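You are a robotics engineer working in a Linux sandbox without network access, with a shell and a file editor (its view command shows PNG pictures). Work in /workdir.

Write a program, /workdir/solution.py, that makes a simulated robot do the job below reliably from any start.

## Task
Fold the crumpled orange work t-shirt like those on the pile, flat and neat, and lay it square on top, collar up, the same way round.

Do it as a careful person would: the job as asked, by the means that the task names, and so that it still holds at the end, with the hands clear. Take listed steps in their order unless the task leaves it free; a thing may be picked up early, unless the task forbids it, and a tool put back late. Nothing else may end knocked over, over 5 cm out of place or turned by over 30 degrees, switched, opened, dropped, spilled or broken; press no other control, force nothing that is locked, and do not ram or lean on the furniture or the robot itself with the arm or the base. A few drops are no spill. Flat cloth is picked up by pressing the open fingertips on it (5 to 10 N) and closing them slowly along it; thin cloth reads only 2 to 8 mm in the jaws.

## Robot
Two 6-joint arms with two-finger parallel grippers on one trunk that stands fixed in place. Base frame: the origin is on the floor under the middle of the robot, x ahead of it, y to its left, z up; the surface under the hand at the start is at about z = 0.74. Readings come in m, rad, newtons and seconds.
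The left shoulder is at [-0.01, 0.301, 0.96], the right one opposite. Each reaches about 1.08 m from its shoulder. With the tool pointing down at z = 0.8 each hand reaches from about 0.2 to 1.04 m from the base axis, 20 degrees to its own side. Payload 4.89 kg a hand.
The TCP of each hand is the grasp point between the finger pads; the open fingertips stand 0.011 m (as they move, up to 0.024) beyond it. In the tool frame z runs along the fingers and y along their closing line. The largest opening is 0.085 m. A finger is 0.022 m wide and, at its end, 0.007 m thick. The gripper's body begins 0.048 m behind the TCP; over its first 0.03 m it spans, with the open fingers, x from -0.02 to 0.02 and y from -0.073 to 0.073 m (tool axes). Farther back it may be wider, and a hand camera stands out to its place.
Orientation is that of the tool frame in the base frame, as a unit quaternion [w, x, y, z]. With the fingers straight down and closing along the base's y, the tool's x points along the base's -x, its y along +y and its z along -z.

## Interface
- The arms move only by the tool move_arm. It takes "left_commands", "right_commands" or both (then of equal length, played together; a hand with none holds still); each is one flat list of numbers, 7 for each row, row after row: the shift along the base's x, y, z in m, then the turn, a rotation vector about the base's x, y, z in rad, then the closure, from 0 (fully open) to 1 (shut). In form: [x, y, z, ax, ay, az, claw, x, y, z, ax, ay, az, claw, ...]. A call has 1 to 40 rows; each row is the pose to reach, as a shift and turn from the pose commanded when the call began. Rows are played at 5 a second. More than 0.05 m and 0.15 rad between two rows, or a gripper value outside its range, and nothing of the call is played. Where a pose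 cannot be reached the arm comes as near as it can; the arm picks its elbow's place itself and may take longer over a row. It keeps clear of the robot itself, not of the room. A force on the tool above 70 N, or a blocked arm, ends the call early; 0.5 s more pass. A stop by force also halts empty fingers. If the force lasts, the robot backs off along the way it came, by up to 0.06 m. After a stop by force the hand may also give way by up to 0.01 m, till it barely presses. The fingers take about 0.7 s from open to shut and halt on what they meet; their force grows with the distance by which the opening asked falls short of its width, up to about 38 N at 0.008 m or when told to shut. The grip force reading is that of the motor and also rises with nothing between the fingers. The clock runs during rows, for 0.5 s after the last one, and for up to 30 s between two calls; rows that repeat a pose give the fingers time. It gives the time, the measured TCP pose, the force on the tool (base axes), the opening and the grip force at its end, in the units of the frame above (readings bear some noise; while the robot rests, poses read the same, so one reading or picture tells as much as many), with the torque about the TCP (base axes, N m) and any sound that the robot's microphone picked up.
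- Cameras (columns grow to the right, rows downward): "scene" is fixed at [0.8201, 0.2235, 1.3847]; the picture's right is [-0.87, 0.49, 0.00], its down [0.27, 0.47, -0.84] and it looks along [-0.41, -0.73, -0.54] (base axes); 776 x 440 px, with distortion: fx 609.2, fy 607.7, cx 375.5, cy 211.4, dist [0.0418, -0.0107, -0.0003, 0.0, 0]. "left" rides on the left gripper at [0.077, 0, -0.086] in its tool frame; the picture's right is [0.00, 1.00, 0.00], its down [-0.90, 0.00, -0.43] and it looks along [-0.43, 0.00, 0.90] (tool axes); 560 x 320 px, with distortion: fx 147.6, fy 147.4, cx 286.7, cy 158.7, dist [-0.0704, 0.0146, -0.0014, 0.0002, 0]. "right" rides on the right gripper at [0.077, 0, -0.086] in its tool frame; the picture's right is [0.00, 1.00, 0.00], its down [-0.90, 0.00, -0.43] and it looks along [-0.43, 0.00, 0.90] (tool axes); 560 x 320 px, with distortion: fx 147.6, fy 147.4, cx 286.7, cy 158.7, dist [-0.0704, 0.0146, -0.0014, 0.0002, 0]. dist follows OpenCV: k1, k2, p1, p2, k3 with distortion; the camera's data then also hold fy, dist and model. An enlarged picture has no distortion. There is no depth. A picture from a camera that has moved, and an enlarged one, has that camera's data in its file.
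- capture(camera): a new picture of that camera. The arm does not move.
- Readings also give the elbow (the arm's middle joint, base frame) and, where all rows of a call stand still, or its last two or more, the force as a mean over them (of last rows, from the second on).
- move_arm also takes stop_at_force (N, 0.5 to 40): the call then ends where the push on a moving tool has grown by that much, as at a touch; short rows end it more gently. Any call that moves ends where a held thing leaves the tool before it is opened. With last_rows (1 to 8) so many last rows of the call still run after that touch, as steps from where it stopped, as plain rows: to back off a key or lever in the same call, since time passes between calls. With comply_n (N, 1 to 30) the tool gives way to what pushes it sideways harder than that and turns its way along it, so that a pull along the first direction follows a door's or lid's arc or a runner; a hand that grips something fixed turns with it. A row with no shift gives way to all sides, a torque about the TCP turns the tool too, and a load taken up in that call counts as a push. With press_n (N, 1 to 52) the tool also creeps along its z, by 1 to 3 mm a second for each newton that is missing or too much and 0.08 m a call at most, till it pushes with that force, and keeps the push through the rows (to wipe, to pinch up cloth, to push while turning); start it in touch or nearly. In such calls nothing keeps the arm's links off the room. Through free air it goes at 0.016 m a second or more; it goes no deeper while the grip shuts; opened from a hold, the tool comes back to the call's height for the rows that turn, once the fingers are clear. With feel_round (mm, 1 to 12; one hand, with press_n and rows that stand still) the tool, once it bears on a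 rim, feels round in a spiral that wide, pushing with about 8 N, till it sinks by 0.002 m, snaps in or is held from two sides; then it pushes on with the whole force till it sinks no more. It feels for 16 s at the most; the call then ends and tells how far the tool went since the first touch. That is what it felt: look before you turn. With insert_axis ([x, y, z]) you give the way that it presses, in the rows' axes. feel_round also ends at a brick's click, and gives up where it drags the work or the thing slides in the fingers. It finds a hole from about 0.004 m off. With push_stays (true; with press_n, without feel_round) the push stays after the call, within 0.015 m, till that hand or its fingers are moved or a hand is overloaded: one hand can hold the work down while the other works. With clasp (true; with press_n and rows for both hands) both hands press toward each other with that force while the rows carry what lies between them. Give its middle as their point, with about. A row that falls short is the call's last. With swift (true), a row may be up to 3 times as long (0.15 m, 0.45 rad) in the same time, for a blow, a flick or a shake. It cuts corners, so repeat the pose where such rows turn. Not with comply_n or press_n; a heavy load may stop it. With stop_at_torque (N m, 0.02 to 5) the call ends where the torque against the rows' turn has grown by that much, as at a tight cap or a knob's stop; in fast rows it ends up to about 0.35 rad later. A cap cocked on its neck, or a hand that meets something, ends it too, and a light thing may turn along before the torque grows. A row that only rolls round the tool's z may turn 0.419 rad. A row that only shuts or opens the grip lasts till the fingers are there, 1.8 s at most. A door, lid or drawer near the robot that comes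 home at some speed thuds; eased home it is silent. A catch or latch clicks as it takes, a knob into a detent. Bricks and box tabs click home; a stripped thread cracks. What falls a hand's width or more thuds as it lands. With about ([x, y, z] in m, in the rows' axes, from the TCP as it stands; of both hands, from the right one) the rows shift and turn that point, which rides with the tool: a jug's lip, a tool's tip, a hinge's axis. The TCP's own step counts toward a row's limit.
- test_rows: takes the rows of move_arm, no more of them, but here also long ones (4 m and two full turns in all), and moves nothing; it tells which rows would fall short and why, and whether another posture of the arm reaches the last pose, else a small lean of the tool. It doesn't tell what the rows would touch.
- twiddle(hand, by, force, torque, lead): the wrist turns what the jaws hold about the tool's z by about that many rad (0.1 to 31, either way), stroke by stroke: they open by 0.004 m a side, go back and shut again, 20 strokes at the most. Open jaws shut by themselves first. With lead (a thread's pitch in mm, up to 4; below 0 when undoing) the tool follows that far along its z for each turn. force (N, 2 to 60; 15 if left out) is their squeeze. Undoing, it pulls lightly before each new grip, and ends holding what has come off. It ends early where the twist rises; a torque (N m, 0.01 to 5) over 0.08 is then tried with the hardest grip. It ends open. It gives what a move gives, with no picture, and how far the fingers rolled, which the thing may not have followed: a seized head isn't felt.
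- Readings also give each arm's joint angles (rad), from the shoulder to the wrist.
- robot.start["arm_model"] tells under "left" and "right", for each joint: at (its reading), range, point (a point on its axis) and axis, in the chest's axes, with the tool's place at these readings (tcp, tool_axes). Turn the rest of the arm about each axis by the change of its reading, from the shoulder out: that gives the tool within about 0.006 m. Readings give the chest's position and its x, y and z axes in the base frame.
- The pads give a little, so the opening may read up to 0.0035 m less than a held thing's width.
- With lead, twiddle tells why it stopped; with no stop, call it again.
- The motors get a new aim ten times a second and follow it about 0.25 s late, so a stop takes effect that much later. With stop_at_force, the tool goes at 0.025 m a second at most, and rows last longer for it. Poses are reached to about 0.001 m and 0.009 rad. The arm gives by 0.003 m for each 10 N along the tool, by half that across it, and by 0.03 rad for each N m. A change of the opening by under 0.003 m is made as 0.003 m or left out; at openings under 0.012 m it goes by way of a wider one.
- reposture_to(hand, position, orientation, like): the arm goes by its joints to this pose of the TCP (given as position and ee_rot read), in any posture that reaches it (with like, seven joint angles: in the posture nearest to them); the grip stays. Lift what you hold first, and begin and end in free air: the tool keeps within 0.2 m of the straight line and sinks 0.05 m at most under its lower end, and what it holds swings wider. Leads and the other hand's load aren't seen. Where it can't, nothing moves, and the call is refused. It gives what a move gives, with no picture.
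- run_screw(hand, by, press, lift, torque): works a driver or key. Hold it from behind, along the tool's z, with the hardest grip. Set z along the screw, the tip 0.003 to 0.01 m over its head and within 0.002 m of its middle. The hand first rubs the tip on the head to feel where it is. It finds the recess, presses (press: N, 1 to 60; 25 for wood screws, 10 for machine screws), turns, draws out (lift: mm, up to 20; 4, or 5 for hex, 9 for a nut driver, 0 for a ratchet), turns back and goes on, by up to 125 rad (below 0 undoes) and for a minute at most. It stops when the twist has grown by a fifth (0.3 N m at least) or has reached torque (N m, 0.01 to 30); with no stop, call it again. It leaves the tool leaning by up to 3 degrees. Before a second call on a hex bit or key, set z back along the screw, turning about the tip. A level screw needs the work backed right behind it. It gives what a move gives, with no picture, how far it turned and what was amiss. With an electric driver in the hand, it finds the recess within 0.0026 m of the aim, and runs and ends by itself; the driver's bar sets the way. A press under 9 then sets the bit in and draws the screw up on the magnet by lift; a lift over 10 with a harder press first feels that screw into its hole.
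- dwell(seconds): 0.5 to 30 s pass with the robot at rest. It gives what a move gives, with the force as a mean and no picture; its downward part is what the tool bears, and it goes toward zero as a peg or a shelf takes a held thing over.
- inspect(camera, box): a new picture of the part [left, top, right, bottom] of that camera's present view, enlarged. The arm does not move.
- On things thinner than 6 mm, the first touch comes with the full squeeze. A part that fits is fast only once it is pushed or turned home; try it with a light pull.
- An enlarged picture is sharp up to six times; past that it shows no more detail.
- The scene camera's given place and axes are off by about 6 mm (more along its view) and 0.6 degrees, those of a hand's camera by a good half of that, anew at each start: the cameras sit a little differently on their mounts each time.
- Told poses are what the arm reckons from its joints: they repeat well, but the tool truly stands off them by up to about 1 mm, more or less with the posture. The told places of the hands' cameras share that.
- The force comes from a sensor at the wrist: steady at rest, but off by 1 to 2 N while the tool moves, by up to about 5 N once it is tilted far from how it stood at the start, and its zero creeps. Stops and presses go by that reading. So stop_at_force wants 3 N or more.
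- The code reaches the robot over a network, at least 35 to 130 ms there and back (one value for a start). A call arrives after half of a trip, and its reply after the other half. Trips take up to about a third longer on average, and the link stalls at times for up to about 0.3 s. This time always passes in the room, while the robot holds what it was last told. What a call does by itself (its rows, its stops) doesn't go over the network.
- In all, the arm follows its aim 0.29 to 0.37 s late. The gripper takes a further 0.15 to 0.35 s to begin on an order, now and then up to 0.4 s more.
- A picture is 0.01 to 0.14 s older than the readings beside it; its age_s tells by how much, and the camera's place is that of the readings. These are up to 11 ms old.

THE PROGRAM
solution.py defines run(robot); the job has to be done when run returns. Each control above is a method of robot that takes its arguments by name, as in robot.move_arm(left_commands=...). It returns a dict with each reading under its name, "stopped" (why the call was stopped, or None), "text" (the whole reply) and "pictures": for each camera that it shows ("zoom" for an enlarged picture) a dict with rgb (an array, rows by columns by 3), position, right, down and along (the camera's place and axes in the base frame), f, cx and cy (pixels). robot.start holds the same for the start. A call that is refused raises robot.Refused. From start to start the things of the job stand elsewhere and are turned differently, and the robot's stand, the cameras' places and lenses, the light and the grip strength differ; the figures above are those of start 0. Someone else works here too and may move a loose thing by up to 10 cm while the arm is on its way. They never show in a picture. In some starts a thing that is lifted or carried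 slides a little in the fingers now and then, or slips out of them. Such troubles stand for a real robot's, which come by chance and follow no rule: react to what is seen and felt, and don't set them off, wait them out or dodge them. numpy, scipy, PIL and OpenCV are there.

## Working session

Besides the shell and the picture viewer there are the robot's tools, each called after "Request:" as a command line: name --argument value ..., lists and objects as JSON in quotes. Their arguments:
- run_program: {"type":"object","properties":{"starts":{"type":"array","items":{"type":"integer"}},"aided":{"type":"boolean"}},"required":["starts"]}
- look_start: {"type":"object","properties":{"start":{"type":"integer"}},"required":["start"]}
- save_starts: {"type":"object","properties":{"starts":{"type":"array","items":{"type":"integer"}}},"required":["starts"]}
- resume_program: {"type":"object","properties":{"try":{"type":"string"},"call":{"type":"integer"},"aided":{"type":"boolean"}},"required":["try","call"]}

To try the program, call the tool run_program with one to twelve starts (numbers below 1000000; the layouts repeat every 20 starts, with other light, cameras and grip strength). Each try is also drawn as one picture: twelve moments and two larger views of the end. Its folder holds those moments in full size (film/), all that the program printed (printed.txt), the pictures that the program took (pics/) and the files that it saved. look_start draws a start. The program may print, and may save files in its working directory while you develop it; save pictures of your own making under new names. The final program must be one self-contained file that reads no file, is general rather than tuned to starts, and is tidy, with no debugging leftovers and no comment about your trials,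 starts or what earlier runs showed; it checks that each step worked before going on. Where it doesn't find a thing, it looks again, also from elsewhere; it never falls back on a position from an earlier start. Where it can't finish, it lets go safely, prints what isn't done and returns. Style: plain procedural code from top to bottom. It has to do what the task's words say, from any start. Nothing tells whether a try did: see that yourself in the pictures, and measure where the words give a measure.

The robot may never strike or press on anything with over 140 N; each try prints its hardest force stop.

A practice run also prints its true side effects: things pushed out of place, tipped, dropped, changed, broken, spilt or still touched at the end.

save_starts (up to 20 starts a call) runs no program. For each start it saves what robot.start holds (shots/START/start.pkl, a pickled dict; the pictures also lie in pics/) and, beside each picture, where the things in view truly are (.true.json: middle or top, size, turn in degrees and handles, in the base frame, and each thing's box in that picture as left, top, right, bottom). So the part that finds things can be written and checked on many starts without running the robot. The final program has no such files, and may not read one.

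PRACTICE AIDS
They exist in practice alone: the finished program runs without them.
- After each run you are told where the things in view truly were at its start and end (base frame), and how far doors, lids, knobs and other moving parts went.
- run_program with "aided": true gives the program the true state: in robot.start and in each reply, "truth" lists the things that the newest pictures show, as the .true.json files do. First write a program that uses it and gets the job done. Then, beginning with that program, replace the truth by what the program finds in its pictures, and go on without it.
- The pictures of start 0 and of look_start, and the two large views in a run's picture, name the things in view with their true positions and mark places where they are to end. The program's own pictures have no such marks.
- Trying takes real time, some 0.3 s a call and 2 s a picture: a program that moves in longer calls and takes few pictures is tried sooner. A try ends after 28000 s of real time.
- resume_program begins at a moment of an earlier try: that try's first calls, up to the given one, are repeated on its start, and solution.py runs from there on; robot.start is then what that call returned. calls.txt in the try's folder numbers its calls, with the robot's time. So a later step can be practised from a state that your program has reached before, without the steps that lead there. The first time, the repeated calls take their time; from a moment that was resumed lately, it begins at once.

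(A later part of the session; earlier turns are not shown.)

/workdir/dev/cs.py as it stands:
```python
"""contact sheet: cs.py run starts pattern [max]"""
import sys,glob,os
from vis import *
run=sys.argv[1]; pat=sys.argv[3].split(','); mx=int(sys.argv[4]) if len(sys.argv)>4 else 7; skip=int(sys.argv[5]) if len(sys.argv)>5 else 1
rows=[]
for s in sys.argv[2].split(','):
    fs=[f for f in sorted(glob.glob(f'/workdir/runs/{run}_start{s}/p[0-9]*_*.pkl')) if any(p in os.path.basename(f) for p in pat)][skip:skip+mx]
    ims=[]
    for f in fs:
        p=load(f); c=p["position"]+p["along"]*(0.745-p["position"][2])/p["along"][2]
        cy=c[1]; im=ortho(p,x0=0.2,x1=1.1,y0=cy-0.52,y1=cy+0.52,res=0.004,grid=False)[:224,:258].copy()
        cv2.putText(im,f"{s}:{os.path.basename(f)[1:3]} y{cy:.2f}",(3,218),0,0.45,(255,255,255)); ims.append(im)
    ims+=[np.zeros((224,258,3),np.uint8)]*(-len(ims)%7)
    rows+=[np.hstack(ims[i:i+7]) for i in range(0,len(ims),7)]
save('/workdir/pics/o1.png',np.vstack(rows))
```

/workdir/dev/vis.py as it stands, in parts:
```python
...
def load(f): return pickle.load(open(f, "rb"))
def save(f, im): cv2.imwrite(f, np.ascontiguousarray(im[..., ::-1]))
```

View /workdir/pics/o1.png

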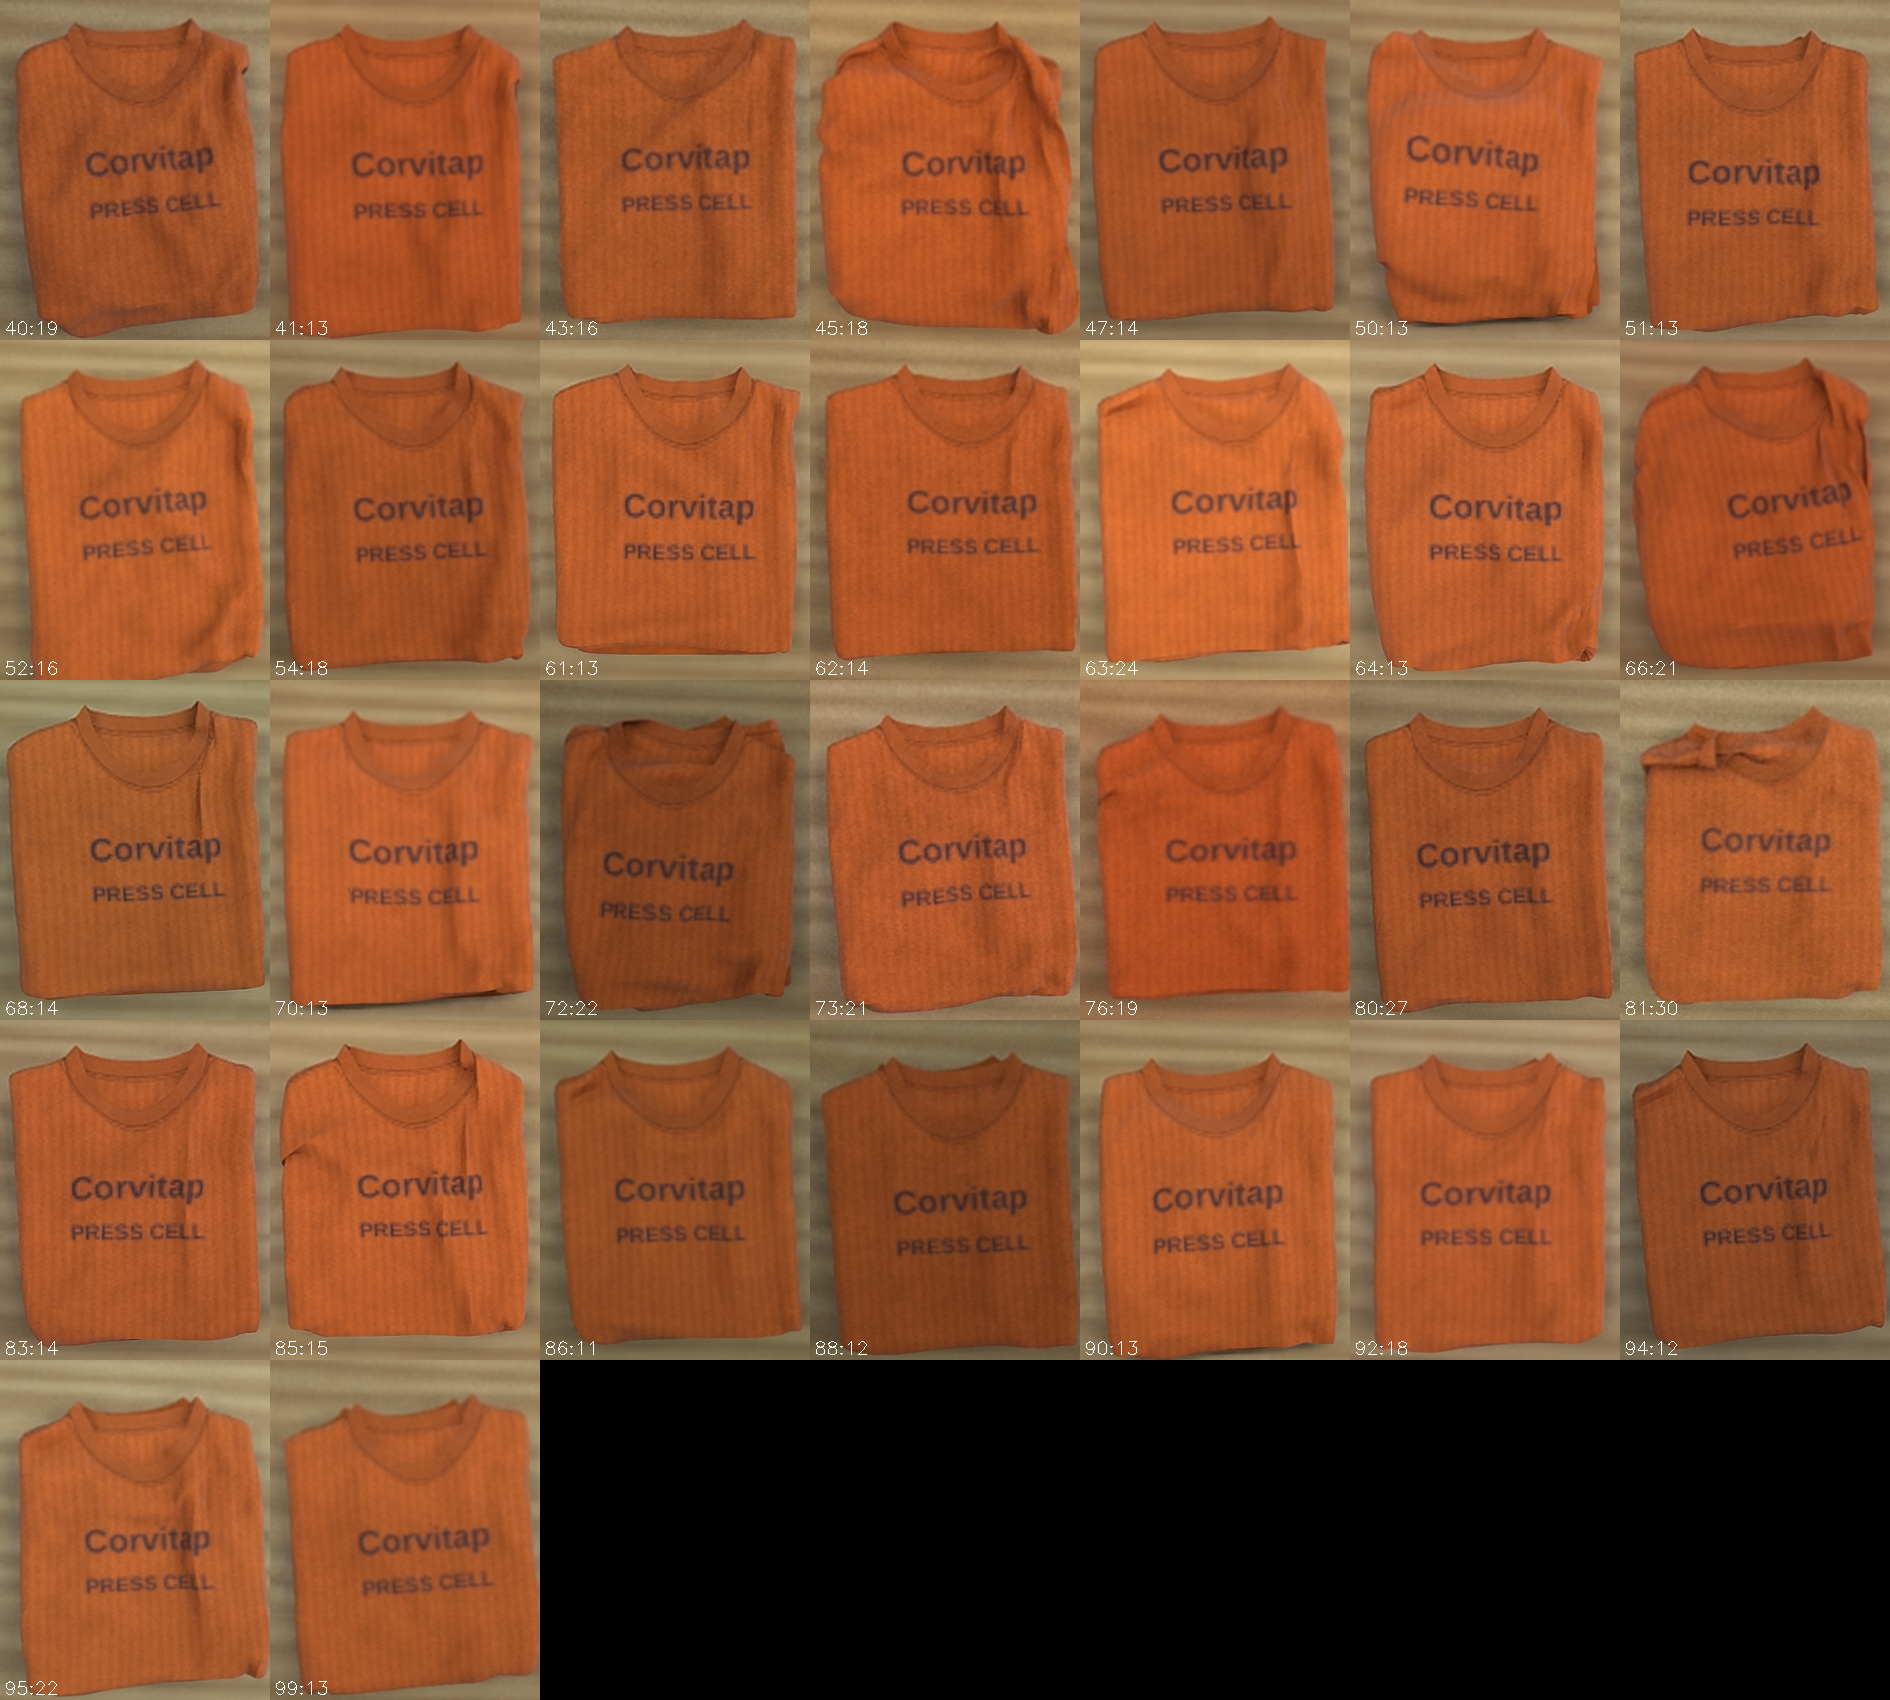

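```bash
cd /workdir/dev; grep -h "^survey" ../runs/02[012]_*/log.txt | awk '{print}' | python3 -c "
import sys,re
for l in sys.stdin:
    n=[float(x) for x in re.findall(r'-?[\d.]+',l)]
    print('pile',n[0],n[1],'front err %.3f'%(n[3]-(n[0]-0.27)),'bin',n[6],n[7],'err %.3f %.3f'%(n[6]-n[0]-0.15,n[7]-n[1]-1.024))
" | sort | awk 'NR%1==0' | head -40; grep -n "spot\|NOT\|not reached\|stopped\|take\|test" ../runs/022_start80/log.txt | head -50; python3 - <<'EOF'
import json,glob
t=json.load(open(sorted(glob.glob('/workdir/shots/0/pics/*scene*.true.json'))[0]))
for x in (t if isinstance(t,list) else t.get('things',t)): print(x)
EOF
python3 cs.py 022 80,87,95 shirt 14 1
```

```text
7:spot left [0.502, -0.268] -90
11:spot right [0.5, -0.081] 90
14:    ! stopped stopped in row 5 (right hand): the force on the tool changed by as much as was asked; the commanded pose now lies on the row's line, as far along as the tool got
15:[taut] real 740 call 30 clk 83.7 stop stopped in row 5 (right hand): the force on the tool changed by as much as was asked; the commanded pose now lies on the row's line, as far along as the tool got | l [0.6671, 0.1705, 1.3113] F[-0.9, -1.5, -0.7] w0.0037 g29.1 | r [0.6692, -0.5813, 1.3113] F[-0.7, 2.0, -1.1] w0.0022 g29.0
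22:take [0.724, -0.078] [0.438, -0.56] -30.683 -1.0 [[90, 0], [90, 0]]
32:take [0.435, -0.271] [0.863, -0.264] 90.928 0.06 [[-120, 0], [-90, 0]]
33:    ? test left hand would fall short: row 21 (row 21: the arm would meet the other arm; short by 0.036 m and 0.035 rad; another posture of the arm reaches the last pose) right hand would fall short: row 21, 22 
34:take [0.435, -0.271] [0.863, -0.264] 90.928 0.11 [[-45.0, 0.0], [-90.0, 0.0]]
37:    ! stopped stopped in row 2 (left hand): the force on the tool changed by as much as was asked; the commanded pose now lies on the row's line, as far along as the tool got
38:[taut] real 1325 call 57 clk 157.6 stop stopped in row 2 (left hand): the force on the tool changed by as much as was asked; the commanded pose now lies on the row's line, as far along as the tool got | l [0.636, 0.4436, 1.2194] F[-0.1, -2.7, 0.3] w0.003 g28.7 | r [0.6359, -0.0397, 1.2187] F[0.3, 2.1, -0.7] w0.0033 g29.4
47:spot left [0.692, 0.28] -60
51:spot right [0.482, -0.061] 90
55:spot left [0.474, -0.132] -90
58:    ! stopped stopped in row 5 (left hand): the force on the tool changed by as much as was asked; the commanded pose now lies on the row's line, as far along as the tool got
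59:[taut] real 2460 call 95 clk 258.0 stop stopped in row 5 (left hand): the force on the tool changed by as much as was asked; the commanded pose now lies on the row's line, as far along as the tool got | l [0.6659, 0.1788, 1.3098] F[-0.3, -3.0, 0.0] w0.003 g28.6 | r [0.6694, -0.589, 1.3114] F[0.4, 2.1, -1.0] w0.0019 g28.7
66:take [0.526, 0.148] [0.762, -0.306] 27.466 -1.0 [[90, 0], [90, 0]]
75:take [0.432, -0.032] [0.462, -0.602] 3.013 -1.0 [[90, 0], [90, 0]]
85:take [0.467, -0.276] [0.863, -0.284] 88.772 0.06 [[-120, 0], [-90, 0]]
86:    ? test left hand would fall short: row 21 (row 21: the arm would meet the other arm; short by 0.024 m and 0.017 rad; another posture of the arm reaches the last pose) right hand would fall short: row 21 (row
87:take [0.467, -0.276] [0.863, -0.284] 88.772 0.11 [[-135, 0], [-90, 0]]
90:    ! stopped stopped in row 2 (left hand): the force on the tool changed by as much as was asked; the commanded pose now lies on the row's line, as far along as the tool got
91:[taut] real 3422 call 134 clk 375.5 stop stopped in row 2 (left hand): the force on the tool changed by as much as was asked; the commanded pose now lies on the row's line, as far along as the tool got | l [0.6372, 0.4194, 1.2191] F[-0.4, -1.8, 0.0] w0.0033 g28.3 | r [0.6366, -0.0177, 1.2207] F[0.1, 2.8, -1.2] w0.0022 g28.8
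100:spot left [0.713, 0.123] -90
101:    ! stopped stopped in row 18 (left hand): the force on the tool passed its limit at 74 N (the readings are from after the stop); the commanded pose is now the measured one
102:[pinch not reached] real 3529 call 146 clk 398.9 stop stopped in row 18 (left hand): the force on the tool passed its limit at 74 N (the readings are from after the stop); the commanded pose is now the measured one | l [0.7203, 0.1035, 0.8359] F[-2.0, -1.8, 3.9] w0.0451 g0.1 | r [0.4199, -0.6198, 1.1508] F[-0.1, 1.0, -0.4] w0.0851 g0.0
106:spot left [0.713, 0.123] -90
107:    ! stopped stopped in row 18 (left hand): the force on the tool passed its limit at 74 N (the readings are from after the stop); the commanded pose is now the measured one
108:[pinch not reached] real 3539 call 153 clk 411.7 stop stopped in row 18 (left hand): the force on the tool passed its limit at 74 N (the readings are from after the stop); the commanded pose is now the measured one | l [0.7236, 0.1035, 0.8355] F[-1.4, -2.3, 6.6] w0.0411 g0.1 | r [0.4196, -0.6203, 1.1506] F[0.5, 0.4, -0.1] w0.0851 g0.0
112:spot left [0.399, 0.003] -90
116:spot right [0.49, 0.218] 90
120:spot left [0.495, -0.131] -90
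123:    ! stopped stopped in row 6 (left hand): the force on the tool changed by as much as was asked; the commanded pose now lies on the row's line, as far along as the tool got
124:[taut] real 4107 call 186 clk 509.8 stop stopped in row 6 (left hand): the force on the tool changed by as much as was asked; the commanded pose now lies on the row's line, as far along as the tool got | l [0.6672, 0.185, 1.3098] F[-1.5, -2.4, -0.7] w0.0052 g3.5 | r [0.6698, -0.5948, 1.3093] F[0.7, 1.6, -1.0] w0.0041 g5.3
131:take [0.426, 0.166] [0.856, -0.222] 47.939 -1.0 [[-90, 0], [90, 0]]
140:take [0.46, -0.064] [0.416, -0.598] -4.71 -1.0 [[90, 0], [90, 0]]
149:take [0.864, -0.266] [0.428, -0.226] -95.301 -1.0 [[60, 0], [90, 0]]
152:    ! stopped stopped in row 2 (left hand): the force on the tool changed by as much as was asked; the commanded pose now lies on the row's line, as far along as the tool got
153:[taut] real 4628 call 223 clk 620.2 stop stopped in row 2 (left hand): the force on the tool changed by as much as was asked; the commanded pose now lies on the row's line, as far along as the tool got | l [0.6372, 0.4425, 1.2182] F[-0.8, -2.2, 0.7] w0.0019 g28.8 | r [0.6365, -0.0404, 1.2212] F[-0.1, 2.1, -0.3] w0.0041 g29.0
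164:take [0.635, 0.06] [0.393, 0.053] -88.45 -1.0 [[90, 0], [90, 0]]
167:take [0.625, 0.06] [0.393, 0.053] -88.45 -1.0 [[90, 0], [90, 0]]
{'name': 'orange work t-shirt', 'centre': [0.573, -0.493, 0.781], 'corners': [[0.713, -0.477, 0.742], [0.563, -0.373, 0.748], [0.429, -0.469, 0.752], [0.573, -0.607, 0.769]], 'top_z': 0.881, 'own_corners': [[0.433, -0.467, 0.742], [0.571, -0.475, 0.741], [0.497, -0.58, 0.743], [0.494, -0.423, 0.741]], 'lies_open': 0.13, 'neck': [0.713, -0.484, 0.749], 'box': [204, 220, 383, 349]}Traceback (most recent call last):
  File "<string>", line 5, in <module>
    print('pile',n[0],n[1],'front err %.3f'%(n[3]-(n[0]-0.27)),'bin',n[6],n[7],'err %.3f %.3f'%(n[6]-n[0]-0.15,n[7]-n[1]-1.024))
                                                                          ~^^^
IndexError: list index out of range
```

View /workdir/pics/o1.png

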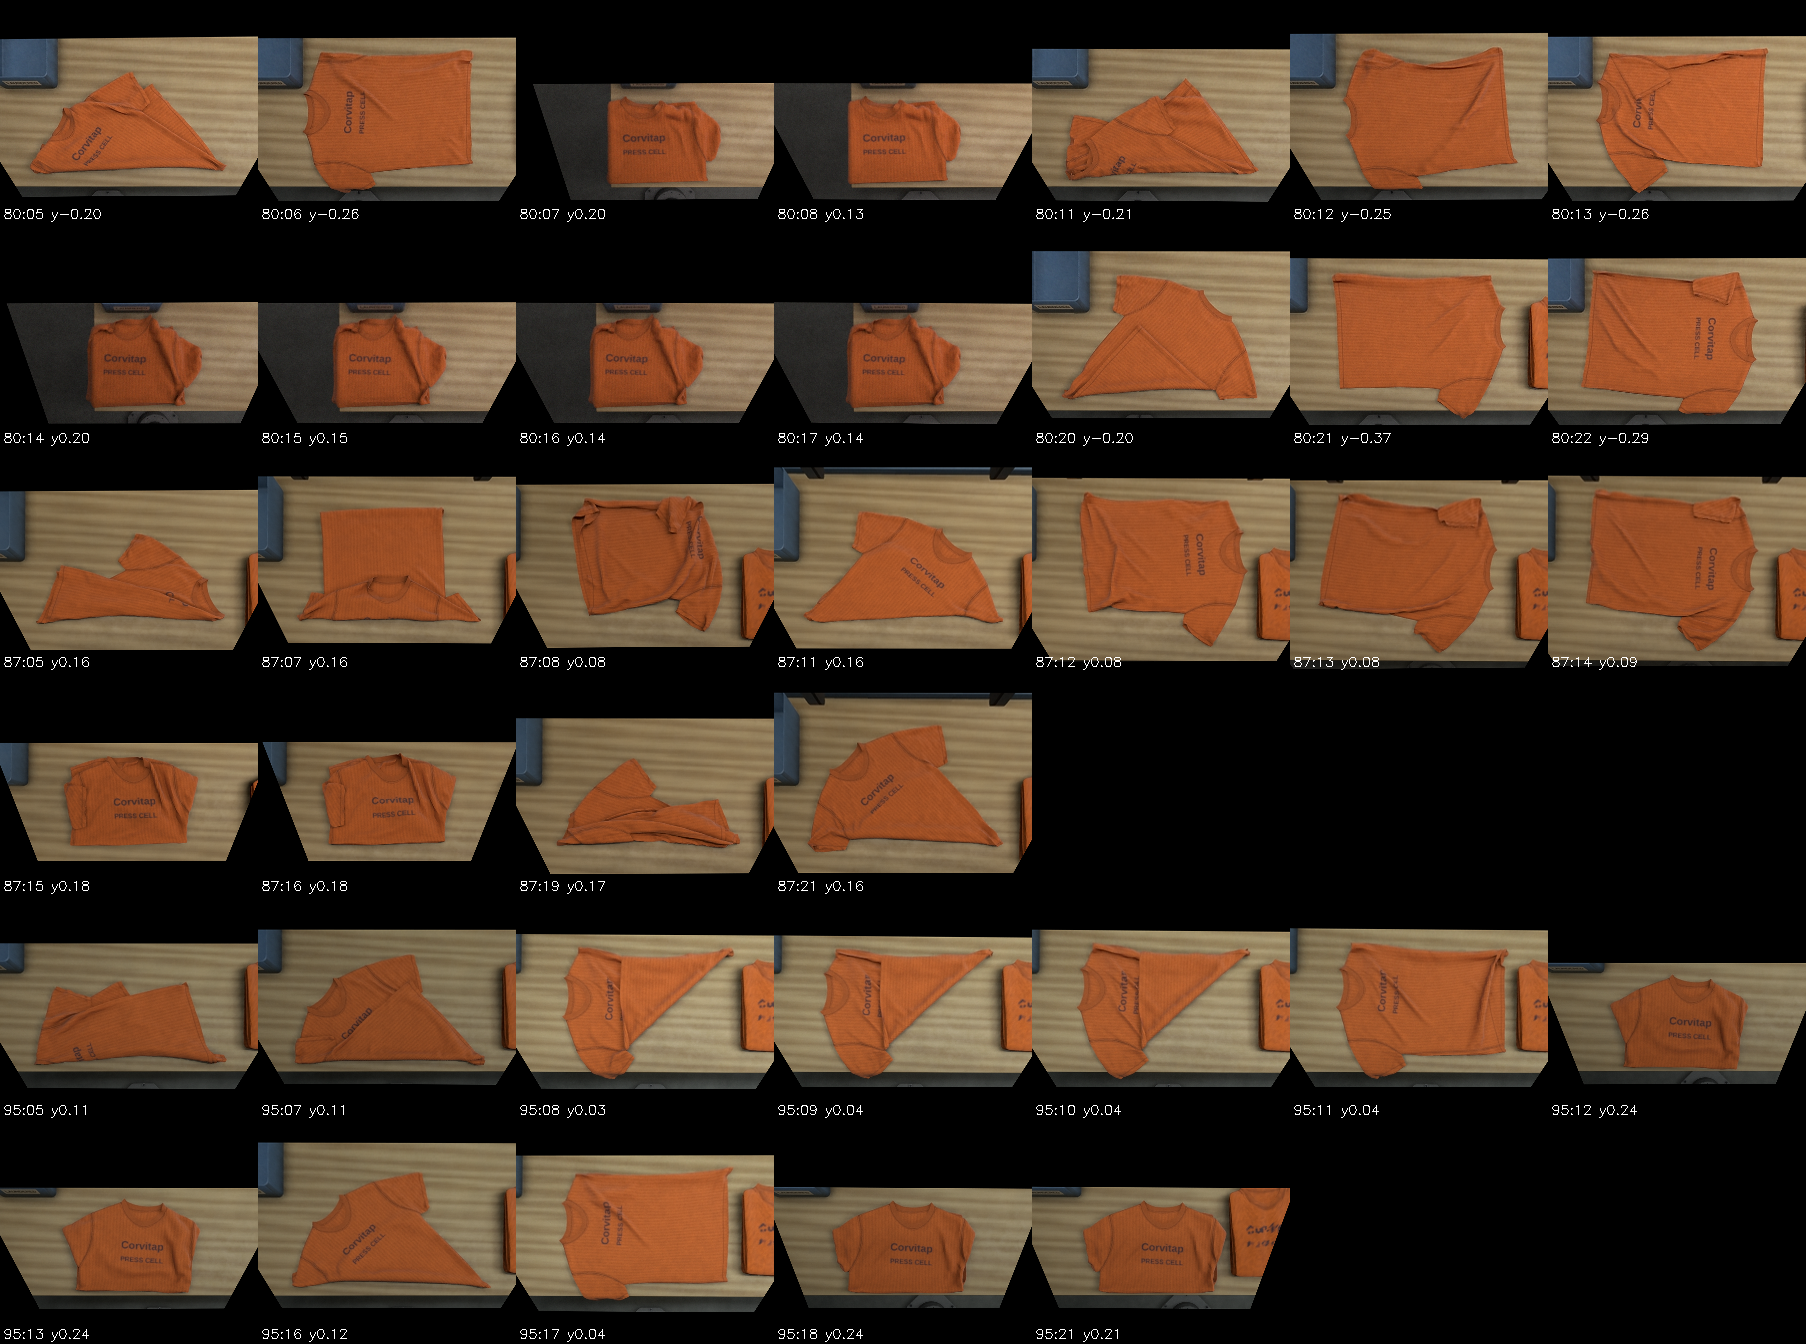

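```bash
cd /workdir/dev; grep -h "^survey" ../runs/022_*/log.txt | python3 -c "
import sys,re
for l in sys.stdin:
    n=[float(x) for x in re.findall(r'-?[\d.]+',l)]
    print(l.strip(),'front err %.3f'%(n[3]-(n[0]-0.27)),'bin err %.3f %.3f'%(n[6]-n[0]-0.15,n[7]-n[1]-1.024))
"; python3 - <<'EOF'
import sys; sys.path.insert(0,'/workdir/dev')
from vis import *
from PIL import Image
import glob
fs=sorted(glob.glob('/workdir/runs/022_start80/film/*')); print(fs)
p=load('/workdir/runs/022_start80/p01_survey.pkl'); a=cv2.resize(p['rgb'],None,fx=2,fy=2)
import json
fs=sorted(glob.glob('/workdir/runs/022_start80/pics/*')); print(len(fs),fs[:6],fs[-6:])
b=np.array(Image.open('/workdir/start0/pics/000_left.png').convert('RGB')); b=cv2.resize(b,None,fx=2,fy=2)
save('/workdir/pics/o1.png',np.vstack([a,b]))
EOF
sed -n 138,156p ../runs/022_start80/calls.txt | cut -c1-200
```

```text
survey [0.624, -0.925, -1.567] 0.352 0.346 0.2549999952316284 [0.764, 0.094] -0.495 front err -0.002 bin err -0.010 -0.005
survey [0.579, -0.283, -1.574] 0.308 0.936 0.22499999403953552 [0.726, 0.75] 0.27 front err -0.001 bin err -0.003 0.009
survey [0.469, -0.576, -1.561] 0.194 0.716 0.21899999678134918 [0.606, 0.464] -0.032 front err -0.005 bin err -0.013 0.016
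survey [0.479, -0.375, -1.568] 0.202 0.842 0.20200000703334808 [0.622, 0.658] 0.166 front err -0.007 bin err -0.007 0.009
survey [0.473, -0.477, -1.56] 0.198 0.8 0.20499999821186066 [0.602, 0.55] 0.081 front err -0.005 bin err -0.021 0.003
survey [0.527, -0.427, -1.561] 0.246 0.87 0.19200000166893005 [0.668, 0.622] 0.147 front err -0.011 bin err -0.009 0.025
survey [0.667, -0.382, -1.568] 0.388 0.902 0.21199999749660492 [0.812, 0.656] 0.156 front err -0.009 bin err -0.005 0.014
survey [0.764, -0.478, -1.559] 0.488 0.794 0.21199999749660492 [0.908, 0.55] 0.006 front err -0.006 bin err -0.006 0.004
survey [0.567, -0.678, -1.558] 0.296 0.598 0.22499999403953552 [0.708, 0.342] -0.263 front err -0.001 bin err -0.009 -0.004
survey [0.622, -0.426, -1.557] 0.35 0.848 0.23499999940395355 [0.75, 0.602] 0.104 front err -0.002 bin err -0.022 0.004
survey [0.662, -0.477, -1.565] 0.388 0.792 0.23499999940395355 [0.806, 0.54] -0.013 front err -0.004 bin err -0.006 -0.007
survey [0.719, -0.732, -1.551] 0.438 0.534 0.23600000143051147 [0.854, 0.288] -0.237 front err -0.011 bin err -0.015 -0.004
['/workdir/runs/022_start80/film/00_0s.png', '/workdir/runs/022_start80/film/01_33s.png', '/workdir/runs/022_start80/film/02_62s.png', '/workdir/runs/022_start80/film/03_98s.png', '/workdir/runs/022_start80/film/04_127s.png', '/workdir/runs/022_start80/film/05_166s.png', '/workdir/runs/022_start80/film/06_214s.png', '/workdir/runs/022_start80/film/07_277s.png', '/workdir/runs/022_start80/film/08_347s.png', '/workdir/runs/022_start80/film/09_489s.png', '/workdir/runs/022_start80/film/10_612s.png', '/workdir/runs/022_start80/film/11_753s.png']
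104 ['/workdir/runs/022_start80/pics/000_left.json', '/workdir/runs/022_start80/pics/000_left.png', '/workdir/runs/022_start80/pics/000_right.json', '/workdir/runs/022_start80/pics/000_right.png', '/workdir/runs/022_start80/pics/000_scene.json', '/workdir/runs/022_start80/pics/000_scene.png'] ['/workdir/runs/022_start80/pics/312_zoom.json', '/workdir/runs/022_start80/pics/312_zoom.png', '/workdir/runs/022_start80/pics/319_right.json', '/workdir/runs/022_start80/pics/319_right.png', '/workdir/runs/022_start80/pics/320_zoom.json', '/workdir/runs/022_start80/pics/320_zoom.png']
138 389.5 s move_arm
139 389.6 s capture
140 390.1 s inspect
141 392.1 s move_arm
142 392.1 s capture
143 392.7 s inspect
144 394.5 s move_arm
145 394.6 s test_rows
146 398.9 s move_arm
147 400.8 s move_arm
148 404.9 s move_arm
149 404.9 s capture
150 405.4 s inspect
151 407.2 s move_arm
152 407.4 s test_rows
153 411.7 s move_arm
154 413.9 s move_arm
155 417.9 s move_arm
156 418.0 s capture
```

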